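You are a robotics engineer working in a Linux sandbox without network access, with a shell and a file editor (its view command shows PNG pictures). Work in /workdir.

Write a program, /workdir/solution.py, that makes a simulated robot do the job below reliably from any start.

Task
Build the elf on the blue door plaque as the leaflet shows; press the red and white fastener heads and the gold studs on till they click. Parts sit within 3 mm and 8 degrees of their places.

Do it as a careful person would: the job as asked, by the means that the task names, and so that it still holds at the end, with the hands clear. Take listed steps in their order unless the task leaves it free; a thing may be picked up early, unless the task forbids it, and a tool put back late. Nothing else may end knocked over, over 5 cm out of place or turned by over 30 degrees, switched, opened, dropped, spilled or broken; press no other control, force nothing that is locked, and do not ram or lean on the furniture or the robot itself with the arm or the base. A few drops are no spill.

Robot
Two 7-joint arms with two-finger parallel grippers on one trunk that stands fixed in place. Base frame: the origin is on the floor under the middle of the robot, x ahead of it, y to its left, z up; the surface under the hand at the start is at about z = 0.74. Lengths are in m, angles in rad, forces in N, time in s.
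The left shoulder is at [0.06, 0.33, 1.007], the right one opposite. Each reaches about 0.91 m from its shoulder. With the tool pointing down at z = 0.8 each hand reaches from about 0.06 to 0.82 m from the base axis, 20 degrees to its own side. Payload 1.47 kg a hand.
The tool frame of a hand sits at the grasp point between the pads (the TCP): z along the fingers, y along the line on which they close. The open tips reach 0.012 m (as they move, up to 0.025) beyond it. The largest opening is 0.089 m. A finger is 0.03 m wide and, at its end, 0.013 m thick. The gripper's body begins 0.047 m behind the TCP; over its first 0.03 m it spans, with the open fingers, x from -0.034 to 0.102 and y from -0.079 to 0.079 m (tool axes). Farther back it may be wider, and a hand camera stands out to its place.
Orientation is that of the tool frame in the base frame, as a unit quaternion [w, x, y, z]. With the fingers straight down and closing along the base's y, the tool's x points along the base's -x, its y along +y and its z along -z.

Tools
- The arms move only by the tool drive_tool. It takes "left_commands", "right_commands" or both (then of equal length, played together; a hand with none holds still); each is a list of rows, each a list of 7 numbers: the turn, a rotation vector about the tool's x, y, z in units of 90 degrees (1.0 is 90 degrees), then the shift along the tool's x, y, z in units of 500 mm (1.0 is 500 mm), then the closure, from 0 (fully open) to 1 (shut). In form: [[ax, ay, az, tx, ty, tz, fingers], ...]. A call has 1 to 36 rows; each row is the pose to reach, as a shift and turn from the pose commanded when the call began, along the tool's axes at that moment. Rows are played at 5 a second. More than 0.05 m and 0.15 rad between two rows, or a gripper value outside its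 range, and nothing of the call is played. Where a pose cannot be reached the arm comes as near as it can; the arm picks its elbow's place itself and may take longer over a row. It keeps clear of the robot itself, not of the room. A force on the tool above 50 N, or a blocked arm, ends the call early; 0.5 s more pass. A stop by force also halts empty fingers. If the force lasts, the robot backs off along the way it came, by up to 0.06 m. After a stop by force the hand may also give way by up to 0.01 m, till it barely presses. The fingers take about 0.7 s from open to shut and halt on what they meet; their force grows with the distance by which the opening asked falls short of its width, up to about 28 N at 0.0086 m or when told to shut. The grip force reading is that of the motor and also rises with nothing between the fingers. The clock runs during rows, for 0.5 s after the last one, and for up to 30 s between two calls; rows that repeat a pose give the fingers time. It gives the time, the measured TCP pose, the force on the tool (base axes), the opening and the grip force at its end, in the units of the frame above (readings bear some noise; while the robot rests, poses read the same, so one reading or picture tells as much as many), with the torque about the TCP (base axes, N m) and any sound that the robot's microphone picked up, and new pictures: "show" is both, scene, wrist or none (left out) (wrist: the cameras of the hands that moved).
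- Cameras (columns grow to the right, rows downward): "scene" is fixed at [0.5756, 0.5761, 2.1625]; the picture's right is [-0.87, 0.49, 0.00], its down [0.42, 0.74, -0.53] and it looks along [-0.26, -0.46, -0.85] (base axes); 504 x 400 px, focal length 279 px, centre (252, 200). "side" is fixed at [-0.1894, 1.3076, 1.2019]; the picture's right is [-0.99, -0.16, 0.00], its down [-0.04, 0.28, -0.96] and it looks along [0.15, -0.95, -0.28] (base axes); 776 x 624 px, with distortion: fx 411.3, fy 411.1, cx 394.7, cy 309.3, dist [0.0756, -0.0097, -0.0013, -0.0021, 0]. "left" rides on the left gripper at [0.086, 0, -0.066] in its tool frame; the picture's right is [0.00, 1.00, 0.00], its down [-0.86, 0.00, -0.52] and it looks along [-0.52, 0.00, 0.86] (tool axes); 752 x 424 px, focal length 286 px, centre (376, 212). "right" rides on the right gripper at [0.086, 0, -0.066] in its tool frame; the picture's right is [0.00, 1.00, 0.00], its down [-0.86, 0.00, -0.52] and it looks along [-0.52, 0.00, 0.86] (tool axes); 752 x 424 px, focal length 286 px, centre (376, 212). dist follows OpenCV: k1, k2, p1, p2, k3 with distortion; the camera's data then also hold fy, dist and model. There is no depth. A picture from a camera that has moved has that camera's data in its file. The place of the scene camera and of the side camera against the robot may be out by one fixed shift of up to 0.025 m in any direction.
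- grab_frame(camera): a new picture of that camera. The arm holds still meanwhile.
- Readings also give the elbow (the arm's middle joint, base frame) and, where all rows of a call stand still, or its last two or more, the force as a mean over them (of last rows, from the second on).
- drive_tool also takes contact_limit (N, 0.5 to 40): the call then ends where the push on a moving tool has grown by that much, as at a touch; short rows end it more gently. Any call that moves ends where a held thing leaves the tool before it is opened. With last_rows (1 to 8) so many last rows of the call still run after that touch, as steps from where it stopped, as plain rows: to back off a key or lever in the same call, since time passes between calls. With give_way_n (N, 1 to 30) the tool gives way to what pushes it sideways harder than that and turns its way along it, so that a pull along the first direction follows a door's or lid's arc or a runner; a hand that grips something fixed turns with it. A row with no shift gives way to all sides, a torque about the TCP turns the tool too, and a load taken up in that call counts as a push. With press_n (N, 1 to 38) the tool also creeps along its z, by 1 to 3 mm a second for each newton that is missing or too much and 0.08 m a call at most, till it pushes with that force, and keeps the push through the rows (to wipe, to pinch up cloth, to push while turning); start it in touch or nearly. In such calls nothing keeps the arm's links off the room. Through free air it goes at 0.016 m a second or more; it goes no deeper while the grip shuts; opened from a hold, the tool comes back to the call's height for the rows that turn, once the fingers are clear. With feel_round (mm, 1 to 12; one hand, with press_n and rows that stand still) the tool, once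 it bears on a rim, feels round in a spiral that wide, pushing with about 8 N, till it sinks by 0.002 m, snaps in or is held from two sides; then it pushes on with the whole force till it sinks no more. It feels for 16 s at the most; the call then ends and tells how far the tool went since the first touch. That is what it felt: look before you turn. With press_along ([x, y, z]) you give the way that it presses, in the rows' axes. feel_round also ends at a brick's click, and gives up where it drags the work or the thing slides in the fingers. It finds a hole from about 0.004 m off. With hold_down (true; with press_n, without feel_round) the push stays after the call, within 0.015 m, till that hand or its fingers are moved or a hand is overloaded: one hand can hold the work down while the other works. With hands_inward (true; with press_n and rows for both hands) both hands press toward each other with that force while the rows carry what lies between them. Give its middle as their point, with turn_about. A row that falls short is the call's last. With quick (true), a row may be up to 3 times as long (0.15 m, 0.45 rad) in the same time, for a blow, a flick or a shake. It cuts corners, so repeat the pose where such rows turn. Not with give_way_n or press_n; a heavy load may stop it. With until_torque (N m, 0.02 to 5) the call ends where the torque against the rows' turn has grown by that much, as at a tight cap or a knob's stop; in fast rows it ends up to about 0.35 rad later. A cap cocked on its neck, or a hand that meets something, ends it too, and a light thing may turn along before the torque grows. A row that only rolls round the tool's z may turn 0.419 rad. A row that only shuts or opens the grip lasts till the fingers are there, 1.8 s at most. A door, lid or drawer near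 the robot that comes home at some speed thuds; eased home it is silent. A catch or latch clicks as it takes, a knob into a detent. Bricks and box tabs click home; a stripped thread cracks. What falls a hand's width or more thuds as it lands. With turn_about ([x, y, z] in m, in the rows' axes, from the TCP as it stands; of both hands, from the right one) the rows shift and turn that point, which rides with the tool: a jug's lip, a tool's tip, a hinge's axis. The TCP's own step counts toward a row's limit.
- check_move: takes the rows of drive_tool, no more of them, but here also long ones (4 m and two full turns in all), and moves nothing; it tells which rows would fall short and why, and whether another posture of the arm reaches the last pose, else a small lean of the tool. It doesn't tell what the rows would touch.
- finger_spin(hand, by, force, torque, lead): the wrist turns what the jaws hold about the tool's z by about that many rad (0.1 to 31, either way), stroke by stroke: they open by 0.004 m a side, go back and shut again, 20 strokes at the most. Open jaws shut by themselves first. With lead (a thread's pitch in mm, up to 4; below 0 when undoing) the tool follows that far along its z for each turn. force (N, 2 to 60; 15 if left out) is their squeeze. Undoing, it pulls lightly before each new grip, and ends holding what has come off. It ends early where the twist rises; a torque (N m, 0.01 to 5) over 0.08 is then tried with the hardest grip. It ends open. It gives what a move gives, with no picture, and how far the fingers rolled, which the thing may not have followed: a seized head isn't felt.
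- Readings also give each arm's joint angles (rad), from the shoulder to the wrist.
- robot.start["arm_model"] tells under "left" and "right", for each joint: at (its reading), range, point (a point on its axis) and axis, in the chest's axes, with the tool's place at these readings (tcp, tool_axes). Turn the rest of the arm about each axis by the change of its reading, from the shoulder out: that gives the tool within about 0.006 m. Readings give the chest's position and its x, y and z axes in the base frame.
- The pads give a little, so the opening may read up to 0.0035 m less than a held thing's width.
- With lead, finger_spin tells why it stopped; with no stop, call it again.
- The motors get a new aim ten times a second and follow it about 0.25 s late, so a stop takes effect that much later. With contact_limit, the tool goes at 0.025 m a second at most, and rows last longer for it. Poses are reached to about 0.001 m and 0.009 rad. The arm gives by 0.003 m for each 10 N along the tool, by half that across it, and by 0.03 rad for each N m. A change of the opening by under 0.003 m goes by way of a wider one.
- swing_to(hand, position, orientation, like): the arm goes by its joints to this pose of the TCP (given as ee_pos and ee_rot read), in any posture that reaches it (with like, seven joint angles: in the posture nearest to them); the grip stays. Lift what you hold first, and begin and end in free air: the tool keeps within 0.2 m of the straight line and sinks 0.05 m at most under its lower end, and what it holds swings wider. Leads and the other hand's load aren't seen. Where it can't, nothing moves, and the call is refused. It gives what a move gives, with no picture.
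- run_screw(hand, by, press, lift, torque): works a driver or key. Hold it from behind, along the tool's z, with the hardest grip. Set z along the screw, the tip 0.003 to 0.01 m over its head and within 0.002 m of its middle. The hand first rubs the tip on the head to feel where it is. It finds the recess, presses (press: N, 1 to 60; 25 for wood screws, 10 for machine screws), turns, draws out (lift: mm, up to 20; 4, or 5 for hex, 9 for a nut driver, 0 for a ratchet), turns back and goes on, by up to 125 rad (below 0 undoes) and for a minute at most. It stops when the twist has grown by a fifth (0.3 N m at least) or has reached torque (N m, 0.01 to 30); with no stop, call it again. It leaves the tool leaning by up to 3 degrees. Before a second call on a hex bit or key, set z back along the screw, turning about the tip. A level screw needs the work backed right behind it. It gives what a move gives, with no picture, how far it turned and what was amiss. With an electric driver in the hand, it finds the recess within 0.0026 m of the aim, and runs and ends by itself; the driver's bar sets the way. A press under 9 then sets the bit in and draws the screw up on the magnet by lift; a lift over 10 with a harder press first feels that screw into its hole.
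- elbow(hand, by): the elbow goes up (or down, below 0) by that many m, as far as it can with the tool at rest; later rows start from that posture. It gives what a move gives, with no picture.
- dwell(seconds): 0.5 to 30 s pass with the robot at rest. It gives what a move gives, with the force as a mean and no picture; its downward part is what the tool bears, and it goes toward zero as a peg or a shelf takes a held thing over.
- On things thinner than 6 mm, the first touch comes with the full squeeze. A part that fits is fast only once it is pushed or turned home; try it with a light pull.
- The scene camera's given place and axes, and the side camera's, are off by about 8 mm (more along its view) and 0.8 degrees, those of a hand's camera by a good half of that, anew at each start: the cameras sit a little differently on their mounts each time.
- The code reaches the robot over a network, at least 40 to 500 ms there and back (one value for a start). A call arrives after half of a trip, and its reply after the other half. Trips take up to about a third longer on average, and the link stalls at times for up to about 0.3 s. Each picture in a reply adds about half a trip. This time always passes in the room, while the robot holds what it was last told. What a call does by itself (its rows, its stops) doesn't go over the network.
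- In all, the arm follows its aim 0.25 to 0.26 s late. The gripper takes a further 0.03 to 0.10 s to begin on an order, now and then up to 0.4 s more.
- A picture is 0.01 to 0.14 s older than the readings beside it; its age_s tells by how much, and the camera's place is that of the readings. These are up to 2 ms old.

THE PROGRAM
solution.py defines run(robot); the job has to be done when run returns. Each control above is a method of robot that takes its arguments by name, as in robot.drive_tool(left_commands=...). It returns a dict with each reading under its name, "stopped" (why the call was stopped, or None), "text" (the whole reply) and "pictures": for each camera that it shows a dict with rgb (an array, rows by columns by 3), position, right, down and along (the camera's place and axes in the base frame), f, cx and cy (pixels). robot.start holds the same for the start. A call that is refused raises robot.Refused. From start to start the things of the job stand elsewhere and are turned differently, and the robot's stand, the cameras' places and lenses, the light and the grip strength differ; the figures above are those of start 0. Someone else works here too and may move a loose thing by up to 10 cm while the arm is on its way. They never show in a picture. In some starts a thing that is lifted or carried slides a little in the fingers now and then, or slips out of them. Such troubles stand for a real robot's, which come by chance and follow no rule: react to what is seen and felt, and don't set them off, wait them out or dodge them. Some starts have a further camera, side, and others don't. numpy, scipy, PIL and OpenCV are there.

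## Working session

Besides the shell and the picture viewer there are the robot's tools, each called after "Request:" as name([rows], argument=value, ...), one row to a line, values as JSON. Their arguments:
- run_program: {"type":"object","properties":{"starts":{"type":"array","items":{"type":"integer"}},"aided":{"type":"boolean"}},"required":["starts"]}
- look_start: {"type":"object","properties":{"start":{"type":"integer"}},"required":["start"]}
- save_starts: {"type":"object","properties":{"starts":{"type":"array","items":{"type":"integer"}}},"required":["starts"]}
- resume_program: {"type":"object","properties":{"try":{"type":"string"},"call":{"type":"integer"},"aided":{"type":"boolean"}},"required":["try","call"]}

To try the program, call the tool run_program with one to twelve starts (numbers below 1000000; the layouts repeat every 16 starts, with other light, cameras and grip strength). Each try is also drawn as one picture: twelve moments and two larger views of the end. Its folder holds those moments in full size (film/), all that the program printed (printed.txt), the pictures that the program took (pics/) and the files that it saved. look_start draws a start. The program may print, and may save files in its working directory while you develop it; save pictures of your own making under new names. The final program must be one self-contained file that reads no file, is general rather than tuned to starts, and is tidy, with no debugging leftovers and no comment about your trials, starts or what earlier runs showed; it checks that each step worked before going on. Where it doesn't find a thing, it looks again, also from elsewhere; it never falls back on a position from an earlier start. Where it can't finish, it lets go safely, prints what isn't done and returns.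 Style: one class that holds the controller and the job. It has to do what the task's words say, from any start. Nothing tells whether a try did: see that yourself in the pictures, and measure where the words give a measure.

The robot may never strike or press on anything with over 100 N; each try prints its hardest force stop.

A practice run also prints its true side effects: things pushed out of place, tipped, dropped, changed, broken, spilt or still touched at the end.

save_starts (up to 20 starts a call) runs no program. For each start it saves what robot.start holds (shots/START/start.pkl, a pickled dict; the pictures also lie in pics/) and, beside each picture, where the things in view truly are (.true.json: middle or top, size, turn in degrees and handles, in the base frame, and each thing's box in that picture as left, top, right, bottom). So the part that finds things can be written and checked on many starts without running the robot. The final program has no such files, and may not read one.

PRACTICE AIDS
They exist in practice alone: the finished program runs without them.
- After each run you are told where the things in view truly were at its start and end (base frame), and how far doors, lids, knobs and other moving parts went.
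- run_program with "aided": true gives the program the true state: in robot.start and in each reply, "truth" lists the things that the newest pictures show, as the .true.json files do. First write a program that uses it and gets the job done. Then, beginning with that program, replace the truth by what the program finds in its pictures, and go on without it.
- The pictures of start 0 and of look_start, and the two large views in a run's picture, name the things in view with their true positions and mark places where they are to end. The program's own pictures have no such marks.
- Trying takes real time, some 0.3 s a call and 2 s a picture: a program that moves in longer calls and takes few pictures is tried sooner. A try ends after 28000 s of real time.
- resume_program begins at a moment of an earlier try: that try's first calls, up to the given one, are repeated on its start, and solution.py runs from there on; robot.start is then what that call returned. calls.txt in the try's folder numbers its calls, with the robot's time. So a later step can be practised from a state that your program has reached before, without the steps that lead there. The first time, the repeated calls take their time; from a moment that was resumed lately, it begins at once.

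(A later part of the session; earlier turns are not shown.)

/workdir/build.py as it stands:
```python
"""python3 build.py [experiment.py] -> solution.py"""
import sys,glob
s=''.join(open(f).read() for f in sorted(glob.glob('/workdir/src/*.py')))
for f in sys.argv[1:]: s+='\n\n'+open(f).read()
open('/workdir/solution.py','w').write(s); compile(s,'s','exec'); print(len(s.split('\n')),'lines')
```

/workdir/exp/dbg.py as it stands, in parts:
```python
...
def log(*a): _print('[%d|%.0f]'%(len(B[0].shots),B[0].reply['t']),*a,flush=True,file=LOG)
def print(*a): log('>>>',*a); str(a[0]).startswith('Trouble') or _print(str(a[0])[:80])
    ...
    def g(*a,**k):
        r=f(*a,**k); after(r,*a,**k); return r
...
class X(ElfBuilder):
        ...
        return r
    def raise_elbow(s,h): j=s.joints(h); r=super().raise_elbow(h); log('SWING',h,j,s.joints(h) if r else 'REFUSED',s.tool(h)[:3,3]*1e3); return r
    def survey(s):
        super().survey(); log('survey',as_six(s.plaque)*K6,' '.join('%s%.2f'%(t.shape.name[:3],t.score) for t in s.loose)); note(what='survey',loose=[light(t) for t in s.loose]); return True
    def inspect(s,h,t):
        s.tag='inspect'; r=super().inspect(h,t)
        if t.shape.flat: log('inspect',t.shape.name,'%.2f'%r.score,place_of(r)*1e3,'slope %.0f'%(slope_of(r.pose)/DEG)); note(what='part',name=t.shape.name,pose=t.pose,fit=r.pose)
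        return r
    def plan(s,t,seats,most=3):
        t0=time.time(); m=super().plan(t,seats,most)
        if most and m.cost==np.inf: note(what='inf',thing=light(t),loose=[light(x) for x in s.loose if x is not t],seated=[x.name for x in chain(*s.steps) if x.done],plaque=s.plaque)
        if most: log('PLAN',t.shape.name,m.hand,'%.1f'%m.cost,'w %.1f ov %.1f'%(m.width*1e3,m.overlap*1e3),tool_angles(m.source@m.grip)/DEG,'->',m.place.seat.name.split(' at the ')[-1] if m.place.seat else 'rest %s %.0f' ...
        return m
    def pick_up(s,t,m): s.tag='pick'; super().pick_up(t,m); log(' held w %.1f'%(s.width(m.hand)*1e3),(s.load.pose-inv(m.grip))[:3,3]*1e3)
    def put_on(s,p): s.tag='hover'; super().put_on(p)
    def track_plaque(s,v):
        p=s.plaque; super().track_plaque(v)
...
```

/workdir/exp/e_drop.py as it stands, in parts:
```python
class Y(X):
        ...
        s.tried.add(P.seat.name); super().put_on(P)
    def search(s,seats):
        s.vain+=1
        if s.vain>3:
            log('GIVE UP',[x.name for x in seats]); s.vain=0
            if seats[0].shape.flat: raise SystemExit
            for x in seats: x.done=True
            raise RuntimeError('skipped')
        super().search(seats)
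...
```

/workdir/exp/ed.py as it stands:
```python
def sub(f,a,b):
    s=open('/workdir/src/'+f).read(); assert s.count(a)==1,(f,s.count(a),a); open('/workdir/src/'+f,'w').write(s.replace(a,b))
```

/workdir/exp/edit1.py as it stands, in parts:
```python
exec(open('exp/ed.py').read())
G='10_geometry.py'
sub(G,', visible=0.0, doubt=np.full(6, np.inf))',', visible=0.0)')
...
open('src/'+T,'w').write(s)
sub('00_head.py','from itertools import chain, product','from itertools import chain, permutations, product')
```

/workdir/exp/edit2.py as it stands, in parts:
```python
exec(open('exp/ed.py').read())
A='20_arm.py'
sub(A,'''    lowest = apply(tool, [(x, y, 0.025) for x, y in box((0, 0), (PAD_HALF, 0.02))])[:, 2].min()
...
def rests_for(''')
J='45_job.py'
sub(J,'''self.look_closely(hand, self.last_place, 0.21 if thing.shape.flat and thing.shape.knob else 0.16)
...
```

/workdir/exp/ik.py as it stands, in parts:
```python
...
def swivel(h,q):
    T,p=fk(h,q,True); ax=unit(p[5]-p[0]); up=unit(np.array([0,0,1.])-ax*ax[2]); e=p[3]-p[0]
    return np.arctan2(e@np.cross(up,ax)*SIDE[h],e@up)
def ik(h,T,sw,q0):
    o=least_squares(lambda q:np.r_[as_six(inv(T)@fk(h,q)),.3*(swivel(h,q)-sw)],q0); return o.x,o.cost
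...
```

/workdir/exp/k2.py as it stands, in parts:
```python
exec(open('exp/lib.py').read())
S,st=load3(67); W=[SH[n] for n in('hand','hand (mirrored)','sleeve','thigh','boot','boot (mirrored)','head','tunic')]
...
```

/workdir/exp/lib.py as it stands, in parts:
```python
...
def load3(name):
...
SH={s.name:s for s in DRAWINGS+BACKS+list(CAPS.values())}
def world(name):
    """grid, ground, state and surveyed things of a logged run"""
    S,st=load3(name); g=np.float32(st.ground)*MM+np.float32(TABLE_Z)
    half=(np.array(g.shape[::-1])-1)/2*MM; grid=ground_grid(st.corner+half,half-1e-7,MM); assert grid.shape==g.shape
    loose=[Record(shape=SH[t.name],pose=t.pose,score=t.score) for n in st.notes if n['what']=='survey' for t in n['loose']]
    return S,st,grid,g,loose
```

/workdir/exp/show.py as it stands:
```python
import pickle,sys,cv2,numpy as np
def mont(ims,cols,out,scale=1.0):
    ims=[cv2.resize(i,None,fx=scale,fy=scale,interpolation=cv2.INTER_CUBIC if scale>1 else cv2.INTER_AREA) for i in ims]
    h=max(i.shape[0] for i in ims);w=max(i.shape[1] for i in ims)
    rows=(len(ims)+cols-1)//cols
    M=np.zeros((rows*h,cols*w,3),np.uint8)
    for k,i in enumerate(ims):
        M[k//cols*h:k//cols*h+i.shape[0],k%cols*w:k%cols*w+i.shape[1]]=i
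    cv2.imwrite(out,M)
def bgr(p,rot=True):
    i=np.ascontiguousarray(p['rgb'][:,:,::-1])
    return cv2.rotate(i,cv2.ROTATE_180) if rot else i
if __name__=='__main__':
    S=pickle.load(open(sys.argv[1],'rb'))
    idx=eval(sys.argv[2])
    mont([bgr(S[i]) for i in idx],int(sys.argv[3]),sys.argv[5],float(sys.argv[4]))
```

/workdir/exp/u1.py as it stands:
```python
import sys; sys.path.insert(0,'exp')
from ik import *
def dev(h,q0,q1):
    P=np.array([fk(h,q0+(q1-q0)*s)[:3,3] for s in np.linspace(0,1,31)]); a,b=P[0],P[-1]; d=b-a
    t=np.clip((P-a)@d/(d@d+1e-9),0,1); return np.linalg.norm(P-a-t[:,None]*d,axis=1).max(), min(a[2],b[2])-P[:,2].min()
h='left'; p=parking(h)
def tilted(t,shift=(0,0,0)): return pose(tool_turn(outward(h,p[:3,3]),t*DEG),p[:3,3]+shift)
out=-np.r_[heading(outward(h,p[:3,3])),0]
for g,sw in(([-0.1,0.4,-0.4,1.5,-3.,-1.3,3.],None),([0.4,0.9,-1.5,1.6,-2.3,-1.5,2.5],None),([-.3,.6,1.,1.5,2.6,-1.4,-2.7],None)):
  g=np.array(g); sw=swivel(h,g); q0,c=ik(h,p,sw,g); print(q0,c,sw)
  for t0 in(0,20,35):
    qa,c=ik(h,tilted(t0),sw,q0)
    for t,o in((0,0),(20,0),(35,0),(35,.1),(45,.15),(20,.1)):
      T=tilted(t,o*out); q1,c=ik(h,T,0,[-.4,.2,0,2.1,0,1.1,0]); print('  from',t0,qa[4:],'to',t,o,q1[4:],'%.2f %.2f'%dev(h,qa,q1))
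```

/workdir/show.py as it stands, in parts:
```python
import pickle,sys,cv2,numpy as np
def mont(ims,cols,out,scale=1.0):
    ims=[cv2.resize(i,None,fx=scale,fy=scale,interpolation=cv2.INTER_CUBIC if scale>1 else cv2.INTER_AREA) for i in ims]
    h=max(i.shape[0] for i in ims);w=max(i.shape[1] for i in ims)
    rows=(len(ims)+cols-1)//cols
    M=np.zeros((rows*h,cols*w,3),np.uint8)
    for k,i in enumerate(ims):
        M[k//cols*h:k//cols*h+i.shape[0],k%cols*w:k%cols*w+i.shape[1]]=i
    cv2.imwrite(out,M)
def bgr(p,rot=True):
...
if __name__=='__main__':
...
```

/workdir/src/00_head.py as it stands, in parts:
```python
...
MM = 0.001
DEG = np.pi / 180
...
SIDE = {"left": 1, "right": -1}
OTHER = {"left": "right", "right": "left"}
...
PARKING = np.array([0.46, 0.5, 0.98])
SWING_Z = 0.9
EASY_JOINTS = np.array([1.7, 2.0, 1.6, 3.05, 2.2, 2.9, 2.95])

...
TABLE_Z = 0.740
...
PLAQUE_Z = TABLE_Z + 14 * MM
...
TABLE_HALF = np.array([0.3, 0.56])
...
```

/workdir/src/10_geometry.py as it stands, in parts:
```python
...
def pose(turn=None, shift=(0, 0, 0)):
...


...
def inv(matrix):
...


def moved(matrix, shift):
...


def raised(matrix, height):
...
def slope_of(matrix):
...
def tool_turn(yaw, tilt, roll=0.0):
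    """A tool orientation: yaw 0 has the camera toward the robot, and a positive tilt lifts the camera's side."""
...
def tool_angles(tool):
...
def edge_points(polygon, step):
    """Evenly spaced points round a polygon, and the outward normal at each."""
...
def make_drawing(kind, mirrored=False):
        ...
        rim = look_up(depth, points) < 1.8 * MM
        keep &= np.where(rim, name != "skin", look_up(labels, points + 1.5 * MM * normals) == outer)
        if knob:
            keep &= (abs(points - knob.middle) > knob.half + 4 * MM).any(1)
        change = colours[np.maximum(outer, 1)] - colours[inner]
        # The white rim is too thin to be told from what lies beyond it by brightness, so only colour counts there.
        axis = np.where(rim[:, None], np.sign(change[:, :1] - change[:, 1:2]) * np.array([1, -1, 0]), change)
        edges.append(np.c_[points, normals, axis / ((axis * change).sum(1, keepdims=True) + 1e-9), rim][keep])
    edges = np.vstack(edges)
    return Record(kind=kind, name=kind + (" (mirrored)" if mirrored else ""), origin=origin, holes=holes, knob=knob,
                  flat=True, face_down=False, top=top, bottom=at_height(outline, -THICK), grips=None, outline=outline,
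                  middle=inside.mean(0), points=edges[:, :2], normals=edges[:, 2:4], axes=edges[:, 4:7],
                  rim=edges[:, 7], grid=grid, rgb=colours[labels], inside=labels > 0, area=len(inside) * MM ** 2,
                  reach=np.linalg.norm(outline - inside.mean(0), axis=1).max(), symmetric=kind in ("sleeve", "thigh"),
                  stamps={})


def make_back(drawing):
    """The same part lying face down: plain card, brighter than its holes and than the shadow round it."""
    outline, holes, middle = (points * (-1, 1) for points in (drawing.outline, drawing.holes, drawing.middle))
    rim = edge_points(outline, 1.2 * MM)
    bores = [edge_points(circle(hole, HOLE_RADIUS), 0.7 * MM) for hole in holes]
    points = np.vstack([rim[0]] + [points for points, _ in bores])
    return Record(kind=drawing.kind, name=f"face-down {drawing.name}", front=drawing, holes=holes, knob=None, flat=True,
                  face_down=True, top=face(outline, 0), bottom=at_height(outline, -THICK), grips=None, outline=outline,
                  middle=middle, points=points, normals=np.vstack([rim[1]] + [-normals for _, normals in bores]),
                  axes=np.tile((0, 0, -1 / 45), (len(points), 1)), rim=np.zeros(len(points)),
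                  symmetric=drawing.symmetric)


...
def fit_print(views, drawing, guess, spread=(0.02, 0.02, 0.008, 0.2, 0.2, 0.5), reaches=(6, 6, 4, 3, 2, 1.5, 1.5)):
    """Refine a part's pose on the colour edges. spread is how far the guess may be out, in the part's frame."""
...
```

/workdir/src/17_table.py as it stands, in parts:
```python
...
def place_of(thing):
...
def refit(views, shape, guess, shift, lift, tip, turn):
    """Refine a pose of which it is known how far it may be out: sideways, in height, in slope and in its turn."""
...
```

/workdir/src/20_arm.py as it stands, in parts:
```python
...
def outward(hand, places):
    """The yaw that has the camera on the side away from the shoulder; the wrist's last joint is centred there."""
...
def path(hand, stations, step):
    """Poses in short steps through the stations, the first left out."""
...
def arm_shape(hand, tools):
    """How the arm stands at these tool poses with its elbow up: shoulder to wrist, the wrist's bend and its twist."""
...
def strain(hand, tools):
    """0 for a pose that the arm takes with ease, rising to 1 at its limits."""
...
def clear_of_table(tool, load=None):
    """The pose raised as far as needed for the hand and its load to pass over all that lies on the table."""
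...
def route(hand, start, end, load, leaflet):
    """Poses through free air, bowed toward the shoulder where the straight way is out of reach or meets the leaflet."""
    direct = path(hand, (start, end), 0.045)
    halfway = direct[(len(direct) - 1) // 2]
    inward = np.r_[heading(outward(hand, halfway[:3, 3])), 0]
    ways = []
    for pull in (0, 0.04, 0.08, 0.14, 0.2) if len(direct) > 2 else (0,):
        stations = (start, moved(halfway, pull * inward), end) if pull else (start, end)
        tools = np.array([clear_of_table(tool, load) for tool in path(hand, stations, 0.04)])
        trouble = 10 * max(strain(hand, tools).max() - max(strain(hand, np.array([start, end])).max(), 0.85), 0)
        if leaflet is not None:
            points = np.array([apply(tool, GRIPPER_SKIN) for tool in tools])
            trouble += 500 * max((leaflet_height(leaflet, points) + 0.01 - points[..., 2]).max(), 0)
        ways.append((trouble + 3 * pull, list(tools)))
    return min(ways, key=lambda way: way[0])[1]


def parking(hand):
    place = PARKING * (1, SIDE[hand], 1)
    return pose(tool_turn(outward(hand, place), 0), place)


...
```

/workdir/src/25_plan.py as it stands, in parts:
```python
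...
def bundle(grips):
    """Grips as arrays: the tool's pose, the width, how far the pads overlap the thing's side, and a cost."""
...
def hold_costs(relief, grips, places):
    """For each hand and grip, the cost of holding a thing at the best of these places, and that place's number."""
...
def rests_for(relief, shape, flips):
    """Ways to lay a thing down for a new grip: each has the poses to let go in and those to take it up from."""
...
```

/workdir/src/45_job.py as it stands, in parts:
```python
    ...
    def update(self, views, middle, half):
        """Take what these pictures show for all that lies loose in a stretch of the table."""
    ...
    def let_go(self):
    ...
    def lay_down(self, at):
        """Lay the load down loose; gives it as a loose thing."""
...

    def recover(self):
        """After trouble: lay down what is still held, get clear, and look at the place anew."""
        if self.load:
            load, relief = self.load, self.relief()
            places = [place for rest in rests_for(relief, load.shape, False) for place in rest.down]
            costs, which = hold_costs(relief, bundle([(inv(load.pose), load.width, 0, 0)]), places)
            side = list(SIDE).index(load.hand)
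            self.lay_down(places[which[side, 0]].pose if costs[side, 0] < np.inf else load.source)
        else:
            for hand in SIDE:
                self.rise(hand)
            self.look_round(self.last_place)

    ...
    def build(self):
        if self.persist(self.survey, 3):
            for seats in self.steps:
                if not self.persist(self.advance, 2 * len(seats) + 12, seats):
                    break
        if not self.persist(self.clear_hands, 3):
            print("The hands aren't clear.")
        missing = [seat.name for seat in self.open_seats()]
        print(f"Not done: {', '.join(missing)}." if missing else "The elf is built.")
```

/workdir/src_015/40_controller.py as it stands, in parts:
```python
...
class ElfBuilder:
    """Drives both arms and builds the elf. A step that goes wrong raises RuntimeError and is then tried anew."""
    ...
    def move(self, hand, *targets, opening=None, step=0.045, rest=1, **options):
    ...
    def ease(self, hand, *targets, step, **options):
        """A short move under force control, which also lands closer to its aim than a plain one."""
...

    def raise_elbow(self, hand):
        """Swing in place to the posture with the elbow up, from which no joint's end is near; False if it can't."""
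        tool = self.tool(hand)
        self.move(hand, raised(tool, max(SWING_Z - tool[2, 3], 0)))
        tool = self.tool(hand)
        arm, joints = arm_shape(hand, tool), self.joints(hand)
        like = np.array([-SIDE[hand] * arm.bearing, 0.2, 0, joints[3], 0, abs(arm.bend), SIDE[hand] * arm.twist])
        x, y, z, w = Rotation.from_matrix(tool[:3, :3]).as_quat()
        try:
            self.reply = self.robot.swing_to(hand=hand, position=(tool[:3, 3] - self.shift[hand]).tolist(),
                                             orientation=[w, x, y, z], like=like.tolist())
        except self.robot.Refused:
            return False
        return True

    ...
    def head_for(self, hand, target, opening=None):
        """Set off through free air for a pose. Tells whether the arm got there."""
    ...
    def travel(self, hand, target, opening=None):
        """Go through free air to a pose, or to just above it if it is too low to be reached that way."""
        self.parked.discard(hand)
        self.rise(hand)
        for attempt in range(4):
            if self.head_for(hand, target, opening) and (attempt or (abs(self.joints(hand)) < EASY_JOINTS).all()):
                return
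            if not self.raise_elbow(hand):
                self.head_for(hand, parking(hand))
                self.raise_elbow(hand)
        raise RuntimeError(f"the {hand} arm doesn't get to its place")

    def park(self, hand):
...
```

View /workdir/v/a.png

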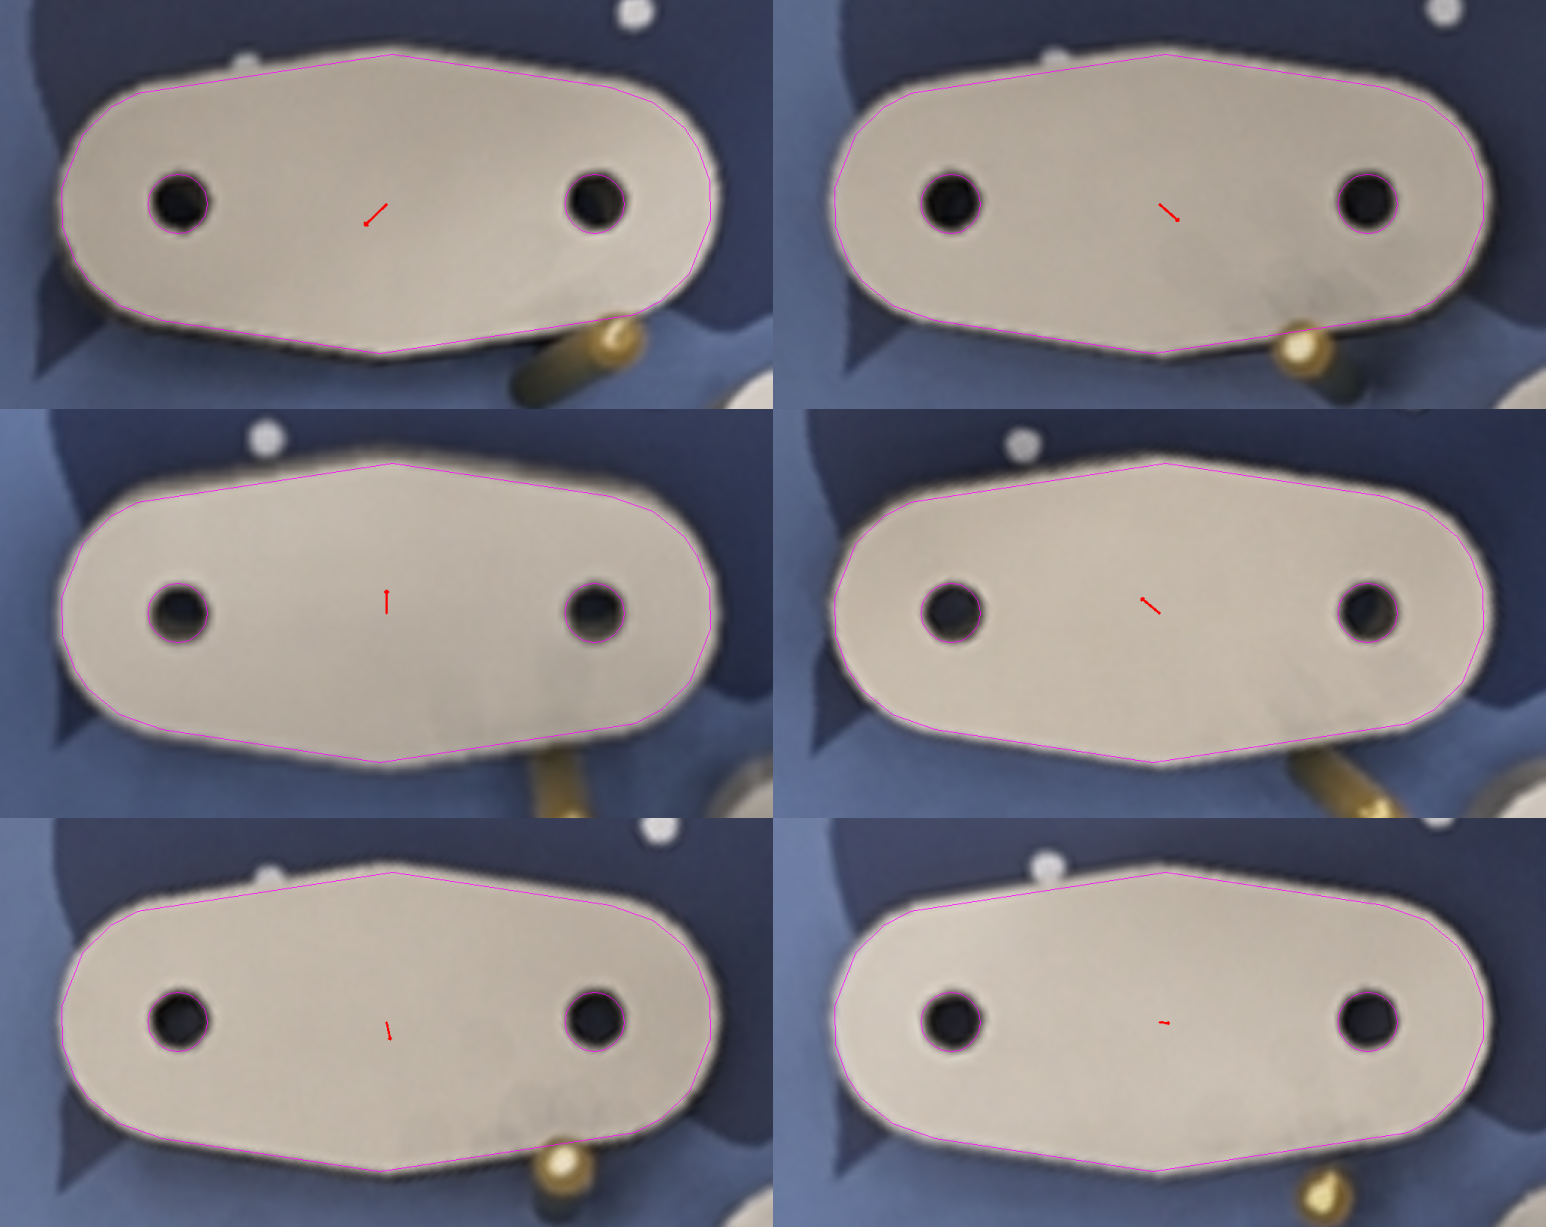

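```bash
cd /workdir && cat > exp/k4.py <<'E'
exec(open('exp/lib.py').read())
def grown(sh,d):
    b=Record(**vars(sh)); n=len(edge_points(sh.outline,1.2*MM)[0]); b.points=sh.points.copy(); b.points[:n]+=d*MM*sh.normals[:n]; return b
for run in (70,73):
    S,st=load3(run)
    for k in st.notes:
        if k['what']=='part' and 'face' in k['name']:
            vs=[S[k['n']-2],S[k['n']-1]]; o=''
            for d in (.5,.7,.9):
                sh=grown(SH[k['name']],d)
                f=fit_print(vs,sh,k['pose']); g=refit([S[k['n']]],sh,f.pose,4*MM,.3*MM,.01,.1); o+='| %.2f %s %4.1f last %.2f '%(f.score,np.round(place_of(f)*1e3,1),slope_of(f.pose)/DEG,g.score)
            print(run,k['n'],o)
E
./py exp/k4.py; cat exp/k2.py | cut -c1-200
```

```text
70 44 | 0.93 [551.  -24.7 759.7]  0.2 last 0.96 | 0.94 [550.9 -24.7 759.6]  2.0 last 0.98 | 0.86 [550.8 -24.7 759.5]  4.1 last 0.59 
70 49 | 0.94 [551.  -24.8 759.8]  0.0 last 0.94 | 0.91 [551.1 -24.8 759.5]  0.5 last 0.95 | 0.74 [551.4 -24.8 758.9]  3.8 last 0.86 
70 54 | 0.93 [550.8 -24.6 759.4]  0.1 last 0.94 | 0.92 [550.8 -24.5 759.1]  0.6 last 0.94 | 0.71 [550.8 -24.2 758.4]  3.6 last 0.90 
70 59 | 0.96 [550.9 -25.  759.4]  0.2 last 0.95 | 0.95 [551.  -25.1 759.3]  0.8 last 0.94 | 0.77 [551.2 -25.  758.6]  3.2 last 0.88 
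70 88 | 0.94 [550.4 -25.4 759.6]  0.3 last 0.95 | 0.95 [550.3 -25.4 759.4]  1.9 last 0.94 | 0.92 [550.2 -25.4 759.2]  3.8 last 0.65 
70 93 | 0.96 [550.5 -25.3 759.5]  0.3 last 0.93 | 0.93 [550.6 -25.3 759.3]  1.1 last 0.96 | 0.72 [550.9 -25.3 758.6]  3.1 last 0.93 
70 98 | 0.95 [549.1 -26.6 759.2]  0.7 last 0.97 | 0.95 [549.  -26.6 759. ]  0.5 last 0.98 | 0.80 [548.9 -26.8 758.5]  2.4 last 0.78 
70 103 | 0.97 [549.3 -26.9 759.7]  0.0 last 0.99 | 0.92 [549.4 -26.9 759.5]  1.2 last 0.98 | 0.76 [549.7 -26.8 759. ]  3.7 last 0.84 
70 132 | 0.96 [548.2 -27.3 759.5]  0.9 last 0.94 | 0.96 [548.1 -27.4 759.4]  1.4 last 0.95 | 0.94 [548.  -27.4 759.3]  3.5 last 0.60 
70 137 | 0.97 [548.4 -27.5 759.2]  0.1 last 0.94 | 0.96 [548.4 -27.6 759.1]  0.5 last 0.96 | 0.76 [548.7 -27.6 758.4]  2.9 last 0.98 
70 142 | 0.96 [548.1 -27.2 759.4]  0.1 last 0.97 | 0.97 [548.  -27.2 759.1]  0.8 last 0.97 | 0.81 [547.9 -27.4 758.6]  2.9 last 0.95 
70 147 | 0.96 [548.4 -27.5 759.4]  0.1 last 0.98 | 0.94 [548.5 -27.5 759.2]  0.8 last 0.98 | 0.76 [548.8 -27.4 758.6]  3.6 last 0.97 
73 34 | 0.97 [603.8 127.8 769.9] 25.6 last 0.98 | 0.92 [603.6 127.9 769.6] 26.3 last 0.97 | 0.81 [603.6 128.  769.3] 27.0 last 0.91 
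73 39 | 0.96 [603.  129.2 768.6] 23.7 last 0.97 | 0.95 [602.9 129.2 768.6] 25.0 last 0.91 | 0.81 [603.  129.2 769.2] 26.7 last 0.55 
73 42 | 0.95 [684.5  36.7 759.4]  1.1 last 0.92 | 0.95 [684.5  36.7 759.2]  1.7 last 0.96 | 0.90 [684.4  36.7 759. ]  4.0 last 0.92 
73 47 | 0.95 [610.8  15.9 759.6]  0.3 last 0.98 | 0.95 [610.6  16.  759.4]  2.5 last 0.98 | 0.83 [610.6  16.1 759.2]  4.1 last 0.70 
exec(open('exp/lib.py').read())
S,st=load3(67); W=[SH[n] for n in('hand','hand (mirrored)','sleeve','thigh','boot','boot (mirrored)','head','tunic')]
for i in range(339,375,2):
    V=[S[i],S[i+1]]; t0=time.time(); F=find_backs(V,W,st.plaque[:3,3],np.array(.5))
    print(i,len(hole_spots(V[0])),'%.1fs'%(time.time()-t0),' | '.join('%s %.2f %s %.0f'%(f.shape.name[10:],f.score,np.int32(place_of(f)*1e3),slope_of(f.pose)/DEG) for f in F))
```

```bash
cd /workdir && python3 - <<'E'
import sys; sys.path.insert(0,'exp')
from ed import sub
sub('10_geometry.py','''    points = np.vstack([rim[0]] + [points for points, _ in bores])
''','''    points = np.vstack([rim[0] + 0.5 * MM * rim[1]] + [points for points, _ in bores])
''')
E
./py exp/k2.py | head -8; cat > exp/st1.py <<'E'
import glob,re,collections,sys
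C=collections.defaultdict(list)
for f in sorted(sum((glob.glob('runs/%s*/log.txt'%a) for a in sys.argv[1:]),[])):
    P=None; sl=''
    for l in open(f):
        if 'inspect' in l and 'slope' in l: sl=l.split('slope')[1].strip()
        if 'PLAN' in l: P=l
        elif P and (' held w' in l or 'Trouble' in l):
            m=re.search(r'PLAN (.*) (left|right) ([\d.inf]+) w ([\d.]+) ov ([\d.]+) \[(.*?)\]',P); a=[float(x) for x in m[6].split()]
            cap='fast' in m[1] or 'stud' in m[1]; ok=' held w' in l
            C[('cap' if cap else 'knob' if m[1] in('tunic','head') else 'flat',m[5] if not cap else round(float(m[5])),'t0' if abs(a[1])<8 else 't+')].append(ok)
            if not ok: print(f[5:16],P.split(']')[0],m[1],m[3],m[4],m[5],a[1:],sl,l.split('Trouble:')[1][:38].strip())
            P=None
for k in sorted(C,key=str): print(k,sum(C[k]),len(C[k]))
E
python3 exp/st1.py 015 017 018_start73 018_start76
```

```text
339 6 1.0s hand (mirrored) 0.89 [542  41 759] 1 | hand (mirrored) 0.89 [542  41 759] 1
341 1 0.1s 
343 1 0.7s hand (mirrored) 0.87 [543  42 757] 1 | hand 0.85 [ 633 -166  759] 2
345 7 0.8s hand (mirrored) 0.85 [543  42 757] 1 | hand 0.93 [ 633 -166  759] 3 | hand 0.83 [ 633 -166  759] 3
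347 5 1.4s hand 0.87 [ 633 -166  759] 2 | hand (mirrored) 0.82 [542  41 757] 1 | hand 0.83 [ 633 -166  759] 2
349 6 1.4s hand (mirrored) 0.88 [543  41 759] 1 | hand 0.89 [ 633 -166  759] 1 | hand (mirrored) 0.90 [543  41 759] 1 | hand 0.93 [ 633 -166  759] 1
351 9 0.9s hand (mirrored) 0.80 [543  41 757] 2 | hand 0.88 [ 632 -165  753] 6
353 3 0.4s hand 0.85 [ 630 -162  752] 3
015_start48 [28|175 sleeve 2.6 27.8 4.4 [-19.8, 0.0] 0 the fingers have no proper hold of th
015_start48 [61|412 hand 3.6 27.6 4.4 [15.3, -0.3] 0 the hand doesn't come up.
015_start50 [70|530 red fastener head 0.2 14.0 5.5 [0.0, 0.0] 1 the fingers have no proper hold of th
015_start51 [73|499 red fastener head inf 14.0 4.5 [-90.0, 0.0] 7 there is no way to take the red faste
015_start51 [109|816 red fastener head inf 14.0 4.5 [-90.0, 0.0] 7 there is no way to take the red faste
015_start51 [113|827 red fastener head inf 14.0 4.5 [-90.0, 0.0] 7 there is no way to take the red faste
015_start51 [117|839 red fastener head inf 14.0 4.5 [-90.0, 0.0] 7 there is no way to take the red faste
015_start51 [145|919 red fastener head inf 14.0 4.5 [-90.0, 0.0] 7 there is no way to take the red faste
015_start53 [32|244 sleeve 4.6 26.7 3.0 [31.0, -5.4] 5 the fingers have no proper hold of th
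015_start63 [28|187 thigh 1.6 34.3 4.4 [38.1, 5.2] 9 the fingers have no proper hold of th
015_start63 [177|1538 head inf 12.0 9.0 [-12.1, 1.7] 8 there is no way to take the head to i
015_start63 [181|1550 head inf 12.0 9.0 [-12.2, 1.4] 8 there is no way to take the head to i
015_start63 [185|1563 head inf 12.0 9.0 [-12.1, 1.4] 8 there is no way to take the head to i
015_start63 [189|1574 head inf 12.0 9.0 [-12.1, 1.7] 8 there is no way to take the head to i
015_start63 [217|1675 head inf 12.0 9.0 [-12.2, 1.5] 8 there is no way to take the head to i
015_start63 [221|1687 head inf 12.0 9.0 [-12.3, 1.5] 8 there is no way to take the head to i
015_start63 [225|1699 head inf 12.0 9.0 [-12.0, 1.5] 8 there is no way to take the head to i
015_start63 [229|1711 head inf 12.0 9.0 [-12.0, 1.5] 8 there is no way to take the head to i
015_start63 [257|1801 head inf 12.0 9.0 [-12.2, 1.6] 8 there is no way to take the head to i
015_start63 [261|1813 head inf 12.0 9.0 [-12.2, 1.5] 8 there is no way to take the head to i
015_start63 [265|1824 head inf 12.0 9.0 [-12.3, 1.5] 8 there is no way to take the head to i
015_start63 [269|1836 head inf 12.0 9.0 [-12.4, 1.5] 8 there is no way to take the head to i
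018_start73 [34|351 face-down sleeve 8.2 28.0 4.4 [31.6, 18.3] 24 the fingers have no proper hold of th
018_start73 [106|1245 boot 3.6 41.5 3.0 [16.8, 7.9] 15 the boot slipped out of the fingers.
018_start73 [119|1429 boot 3.4 42.5 3.0 [16.8, -13.5] 18 the fingers have no proper hold of th
018_start73 [147|1858 red fastener head 0.8 14.0 5.0 [10.0, 0.0] 18 the fingers have no proper hold of th
('cap', 2, 't+') 4 4
('cap', 4, 't+') 19 24
('cap', 5, 't+') 22 23
('cap', 6, 't0') 35 36
('cap', 7, 't+') 4 4
('flat', '3.0', 't+') 19 22
('flat', '3.0', 't0') 3 3
('flat', '4.4', 't+') 46 50
('flat', '4.4', 't0') 21 21
('knob', '7.0', 't+') 7 7
('knob', '7.0', 't0') 6 6
('knob', '9.0', 't+') 9 21Traceback (most recent call last):
  File "/workdir/exp/k2.py", line 5, in <module>
    print(i,len(hole_spots(V[0])),'%.1fs'%(time.time()-t0),' | '.join('%s %.2f %s %.0f'%(f.shape.name[10:],f.score,np.int32(place_of(f)*1e3),slope_of(f.pose)/DEG) for f in F))
    ~~~~~^^^^^^^^^^^^^^^^^^^^^^^^^^^^^^^^^^^^^^^^^^^^^^^^^^^^^^^^^^^^^^^^^^^^^^^^^^^^^^^^^^^^^^^^^^^^^^^^^^^^^^^^^^^^^^^^^^^^^^^^^^^^^^^^^^^^^^^^^^^^^^^^^^^^^^^^^^^^^^^^^^^^^^
BrokenPipeError: [Errno 32] Broken pipe
```

```bash
cd /workdir && cat > /tmp/e.py <<'E'
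import sys; sys.path.insert(0,'exp')
from ed import sub
sub('10_geometry.py','''    edges = np.vstack(edges)
    return Record(''','''    edges, labels = np.vstack(edges), labels[::4, ::4]
    grid = Record(corner=grid.corner, step=4 * grid.step, shape=labels.shape)
    return Record(''')
sub('00_head.py','''EASY_JOINTS = np.array([1.7, 2.0, 1.6, 3.05, 2.2, 2.9, 2.95])''',
'''EASY_JOINTS = np.array([(-1.7, -2.0, -1.6, -3.05, -2.2, 0, -2.95), (1.7, 2.0, 1.6, 3.05, 2.2, 2.9, 2.95)])''')
sub('20_arm.py','''    """Poses through free air, bowed toward the shoulder where the straight way is out of reach or meets the leaflet."""
''','''    """Poses through free air, bowed toward the shoulder or turned down where the straight way would be awkward."""
''')
sub('20_arm.py','''    for pull in (0, 0.04, 0.08, 0.14, 0.2) if len(direct) > 2 else (0,):
        stations = (start, moved(halfway, pull * inward), end) if pull else (start, end)
        tools = np.array([clear_of_table(tool, load) for tool in path(hand, stations, 0.04)])
        trouble = 10 * max(strain(hand, tools).max() - max(strain(hand, np.array([start, end])).max(), 0.85), 0)
''','''    for pull, droop in product((0, 0.04, 0.08, 0.14, 0.2), (0, 0.3, 0.6)) if len(direct) > 2 else [(0, 0)]:
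        bow = pose(tool_turn(*tool_angles(halfway) - (0, droop, 0)), halfway[:3, 3] + pull * inward)
        stations = (start, bow, end) if pull or droop else (start, end)
        tools = np.array([clear_of_table(tool, load) for tool in path(hand, stations, 0.04)])
        trouble = 10 * max(strain(hand, tools).max() - max(strain(hand, np.array([start, end])).max(), 0.85), 0)
        # A wrist that comes near to straight may flip over.
        trouble += np.clip(0.7 - arm_shape(hand, tools).bend, 0, None).sum()
''')
sub('20_arm.py','trouble + 3 * pull,','trouble + 3 * pull + droop,')
sub('20_arm.py','''def parking(hand):
    place = PARKING * (1, SIDE[hand], 1)
    return pose(tool_turn(outward(hand, place), 0), place)
''','''def parking(hand, tilt=0.0):
    place = PARKING * (1, SIDE[hand], 1)
    return pose(tool_turn(outward(hand, place), tilt), place)
''')
sub('40_controller.py','''    def raise_elbow(self, hand):
        """Swing in place to the posture with the elbow up, from which no joint's end is near; False if it can't."""
        tool = self.tool(hand)
        self.move(hand, raised(tool, max(SWING_Z - tool[2, 3], 0)))
        tool = self.tool(hand)
        arm, joints = arm_shape(hand, tool), self.joints(hand)
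        like = np.array([-SIDE[hand] * arm.bearing, 0.2, 0, joints[3], 0, abs(arm.bend), SIDE[hand] * arm.twist])
''','''    def at_ease(self, hand):
        return ((EASY_JOINTS[0] < self.joints(hand)) & (self.joints(hand) < EASY_JOINTS[1])).all()

    def swing(self, hand, tool):
        """Swing to this pose in the posture with the elbow up, from which no joint's end is near; False if it can't."""
        arm, joints = arm_shape(hand, tool), self.joints(hand)
        like = np.array([-SIDE[hand] * arm.bearing, 0.2, 0, joints[3], 0, abs(arm.bend), SIDE[hand] * arm.twist])
''')
sub('40_controller.py','''        return True

    def rise(self, hand):''','''        return True

    def raise_elbow(self, hand):
        """Change to the posture with the elbow up, in place if that can be done, or else at the parking place."""
        tool = self.tool(hand)
        self.move(hand, raised(tool, max(SWING_Z - tool[2, 3], 0)))
        if not self.swing(hand, self.tool(hand)):
            # A flipped wrist swings back in little room only while the tool points outward.
            pointing = parking(hand, 25 * DEG)
            self.head_for(hand, pointing)
            self.swing(hand, pointing @ pose(None, (0.07, 0, 0.07)))

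    def rise(self, hand):''')
sub('40_controller.py','''(attempt or (abs(self.joints(hand)) < EASY_JOINTS).all()):
                return
            if not self.raise_elbow(hand):
                self.head_for(hand, parking(hand))
                self.raise_elbow(hand)
''','''(attempt or self.at_ease(hand)):
                return
            self.raise_elbow(hand)
''')
s=open('exp/dbg.py').read()
s=s.replace("""    def raise_elbow(s,h): j=s.joints(h); r=super().raise_elbow(h); log(""","""    def head_for(s,h,T,o=None):
        j=s.joints(h); a=s.tool(h); r=super().head_for(h,T,o); k=s.joints(h)
        if j[5]*k[5]<0: log('FLIP',h,j,k,a[:3,3]*1e3,tool_angles(a)/DEG,T[:3,3]*1e3,tool_angles(T)/DEG)
        return r
    def swing(s,h,T): j=s.joints(h); r=super().swing(h,T); log(""")
open('exp/dbg.py','w').write(s)
E
python3 /tmp/e.py && ./py exp/mem.py | sed -n '1,7p;$p'; cat >> exp/u1.py <<'E'
print('---')
for h in SIDE:
  p=parking(h,25*DEG); T=p@pose(None,(.07,0,.07)); print(T[:3,3]-p[:3,3],strain(h,T)); q1,c=ik(h,T,0,[-.4,.2,0,2.1,0,1.1,0])
  for g in([-0.1,0.4,-0.4,1.5,-3.,-1.3,3.],[0.4,0.9,-1.5,1.6,-2.3,-1.5,2.5],[-.3,.6,1.,1.5,2.6,-1.4,-2.7],[-1.2,1.,1.7,1.5,2.1,-1.6,-2.3]):
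    g=np.array(g); qa,c=ik(h,p,swivel(h,g),g); print(qa,q1,'%.2f %.2f'%dev(h,qa,q1))
E
./py exp/u1.py | sed -n '/---/,$p'
```

```text
import peak MB 137 now 134 cpu 0.9
views peak MB 198 now 198 cpu 1.2
leaflet peak MB 276 now 234 cpu 1.8
boards peak MB 285 now 241 cpu 3.6
find_parts peak MB 285 now 244 cpu 11.8
find_caps peak MB 285 now 275 cpu 21.2
find_foam peak MB 335 now 296 cpu 25.0
back peak MB 335 now 266 cpu 47.5
---
[ 0.09  0.04 -0.03] 0.7623534711961248
[ 1.08  0.14 -1.61  1.98 -2.86 -0.75  2.88] [-0.4  -0.03 -0.    2.31  0.    0.43  0.  ] 0.14 0.00
[ 0.82  0.88 -1.9   2.11 -1.94 -1.22  2.09] [-0.4  -0.03 -0.    2.31  0.    0.43  0.  ] 0.11 0.03
[-1.78  0.47  1.78  2.04  2.35 -0.9  -2.4 ] [-0.4  -0.03 -0.    2.31  0.    0.43  0.  ] 0.09 0.00
[-1.54  1.07  1.95  2.13  1.8  -1.4  -2.02] [-0.4  -0.03 -0.    2.31  0.    0.43  0.  ] 0.14 0.05
[ 0.09 -0.04 -0.03] 0.7623534711961248
[ 1.08  0.14 -1.62  1.98 -2.86 -0.75  2.88] [-0.4  -0.03 -0.    2.31 -0.    0.43  0.  ] 0.14 0.00
[ 0.82  0.88 -1.9   2.11 -1.94 -1.22  2.09] [-0.4  -0.03 -0.    2.31 -0.    0.43  0.  ] 0.11 0.03
[-1.79  0.47  1.78  2.05  2.35 -0.9  -2.4 ] [-0.4  -0.03 -0.    2.31 -0.    0.43  0.  ] 0.09 0.00
[-1.54  1.07  1.95  2.13  1.8  -1.4  -2.02] [-0.4  -0.03 -0.    2.31 -0.    0.43  0.  ] 0.14 0.05
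```

```bash
cd /workdir && cat > /tmp/e.py <<'E'
import sys; sys.path.insert(0,'exp')
from ed import sub
sub('45_job.py','''    def recover(self):
        """After trouble: lay down what is still held, get clear, and look at the place anew."""
        if self.load:
            load, relief = self.load, self.relief()
            places = [place for rest in rests_for(relief, load.shape, False) for place in rest.down]
            costs, which = hold_costs(relief, bundle([(inv(load.pose), load.width, 0, 0)]), places)
            side = list(SIDE).index(load.hand)
            self.lay_down(places[which[side, 0]].pose if costs[side, 0] < np.inf else load.source)
        else:
''','''    def put_aside(self):
        """Lay the load on a free place or, if the arm doesn't get to one, on what is right under it."""
        load, relief = self.load, self.relief()
        places = [place for rest in rests_for(relief, load.shape, False) for place in rest.down]
        costs, which = hold_costs(relief, bundle([(inv(load.pose), load.width, 0, 0)]), places)
        side = list(SIDE).index(load.hand)
        try:
            self.lay_down(places[which[side, 0]].pose if costs[side, 0] < np.inf else load.source)
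        finally:
            if self.load:
                tool = self.tool(load.hand)
                self.last_place = np.r_[tool[:2, 3], PLAQUE_Z]
                self.ease(load.hand, raised(tool, TABLE_Z - tool[2, 3]), step=5 * MM, contact_limit=3)
                self.let_go()

    def recover(self):
        """After trouble: lay down what is still held, or else get clear and look at the place anew."""
        if self.load:
            self.put_aside()
        else:
''')
sub('45_job.py','''        if self.load:
            self.recover()
        for hand''','''        if self.load:
            self.put_aside()
        for hand''')
sub('45_job.py','2 * len(seats) + 12','2 * len(seats) + 16')
E
python3 /tmp/e.py; cat > exp/sr.py <<'E'
# sr.py run... : redo the survey's perception offline
exec(open('exp/lib.py').read()); exec(open('src/40_controller.py').read()+open('src/45_job.py').read())
for a in sys.argv[1:]:
    S,st,grid,g,loose=world(int(a) if a.isdigit() else a); n=[n for n in st.notes if n['what']=='survey'][0]['n']; V=[S[i] for i in range(n-18,n)]
    b=ElfBuilder(Record(start={})); b.plaque,b.leaflet,b.grid,b.ground=st.plaque,st.leaflet,grid,g
    b.update(V,b.plaque[:3,3]+(.03,0,0),TABLE_HALF); print(a,' '.join('%s%.2f'%(t.shape.name[:3],t.score) for t in b.loose)); print(a,' '.join('%s%.2f'%(t.shape.name[:3],t.score) for t in loose))
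E
./py exp/sr.py 70 73 76 63
```

```text
70 sle1.00 thi1.00 han0.99 hea0.99 boo0.98 thi0.97 sle0.97 han0.96 boo0.96 tun0.95 red0.92 red0.90 gol0.89 red0.88 red0.87 gol0.87 whi0.79 whi0.78 whi0.74 whi0.73 whi0.63 whi0.62 whi0.60 whi0.56 whi0.53
70 sle1.00 thi1.00 han0.99 hea0.99 boo0.98 thi0.97 sle0.97 han0.96 boo0.96 tun0.95 red0.92 red0.90 gol0.89 red0.88 red0.87 gol0.87 whi0.79 whi0.78 whi0.74 whi0.73 whi0.63 whi0.62 whi0.60 whi0.56 whi0.53
73 sle1.00 thi1.00 thi0.99 hea0.98 boo0.98 boo0.98 sle0.98 han0.97 tun0.96 han0.95 red0.93 red0.92 red0.92 gol0.88 red0.88 gol0.86 whi0.84 whi0.81 whi0.74 whi0.70 whi0.65 whi0.63 whi0.63
73 sle1.00 thi1.00 thi0.99 hea0.98 boo0.98 boo0.98 sle0.98 han0.97 tun0.96 han0.95 red0.93 red0.92 red0.92 gol0.88 red0.88 gol0.86 whi0.84 whi0.81 whi0.74 whi0.70 whi0.65 whi0.63 whi0.63 whi0.50
76 sle1.00 thi1.00 hea1.00 han0.99 boo0.99 han0.99 thi0.99 sle0.99 boo0.97 tun0.96 red0.94 gol0.93 red0.92 red0.91 gol0.91 red0.91 whi0.84 whi0.82 whi0.81 whi0.78 whi0.63 whi0.61 whi0.54 whi0.51 whi0.50
76 sle1.00 thi1.00 hea1.00 han0.99 boo0.99 han0.99 thi0.99 sle0.99 boo0.97 tun0.96 red0.94 gol0.93 red0.92 red0.91 gol0.91 red0.91 whi0.84 whi0.82 whi0.81 whi0.78 whi0.63 whi0.61 whi0.54 whi0.51 whi0.50
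63 sle1.00 thi1.00 sle1.00 hea0.99 thi0.97 boo0.97 han0.97 tun0.96 han0.95 boo0.94 red0.94 red0.92 red0.92 whi0.92 gol0.89 whi0.88 whi0.88 red0.88 whi0.78 gol0.76 whi0.62 whi0.62 whi0.56 whi0.53 whi0.50
63 sle1.00 thi1.00 sle1.00 hea0.99 thi0.97 boo0.97 han0.97 tun0.96 han0.95 boo0.94 red0.94 red0.92 red0.92 whi0.92 gol0.89 whi0.88 whi0.88 red0.88 whi0.78 gol0.76 whi0.62 whi0.62 whi0.56 whi0.53 whi0.50
```

```bash
cd /workdir && python3 - <<'E'
s=open('exp/e_drop.py').read()
s=s.replace("    def search(s,seats):","""    def survey(s):
        super().survey(); h='left' if s.rng.random()<.5 else 'right'; s.park(OTHER[h])
        p=parking(h,25*DEG); s.travel(h,p@pose(None,(.07,0,.07))); x,y,z,w=Rotation.from_matrix(p[:3,:3]).as_quat(); k=s.rng.choice([-1,1])
        try: s.reply=s.robot.swing_to(hand=h,position=p[:3,3].tolist(),orientation=[w,x,y,z],like=[-.4,.3,0,1.7,2.9*k,-.7,-2.9*k])
        except s.robot.Refused as e: log('REFUSED',e)
        log('FLIPPED?',s.joints(h)); s.park(h); log('FLIP end',s.joints(h)); return True
    def search(s,seats):""")
open('exp/e_drop.py','w').write(s)
E
python3 build.py exp/dbg.py exp/e_drop.py
```

```text
2221 lines
```

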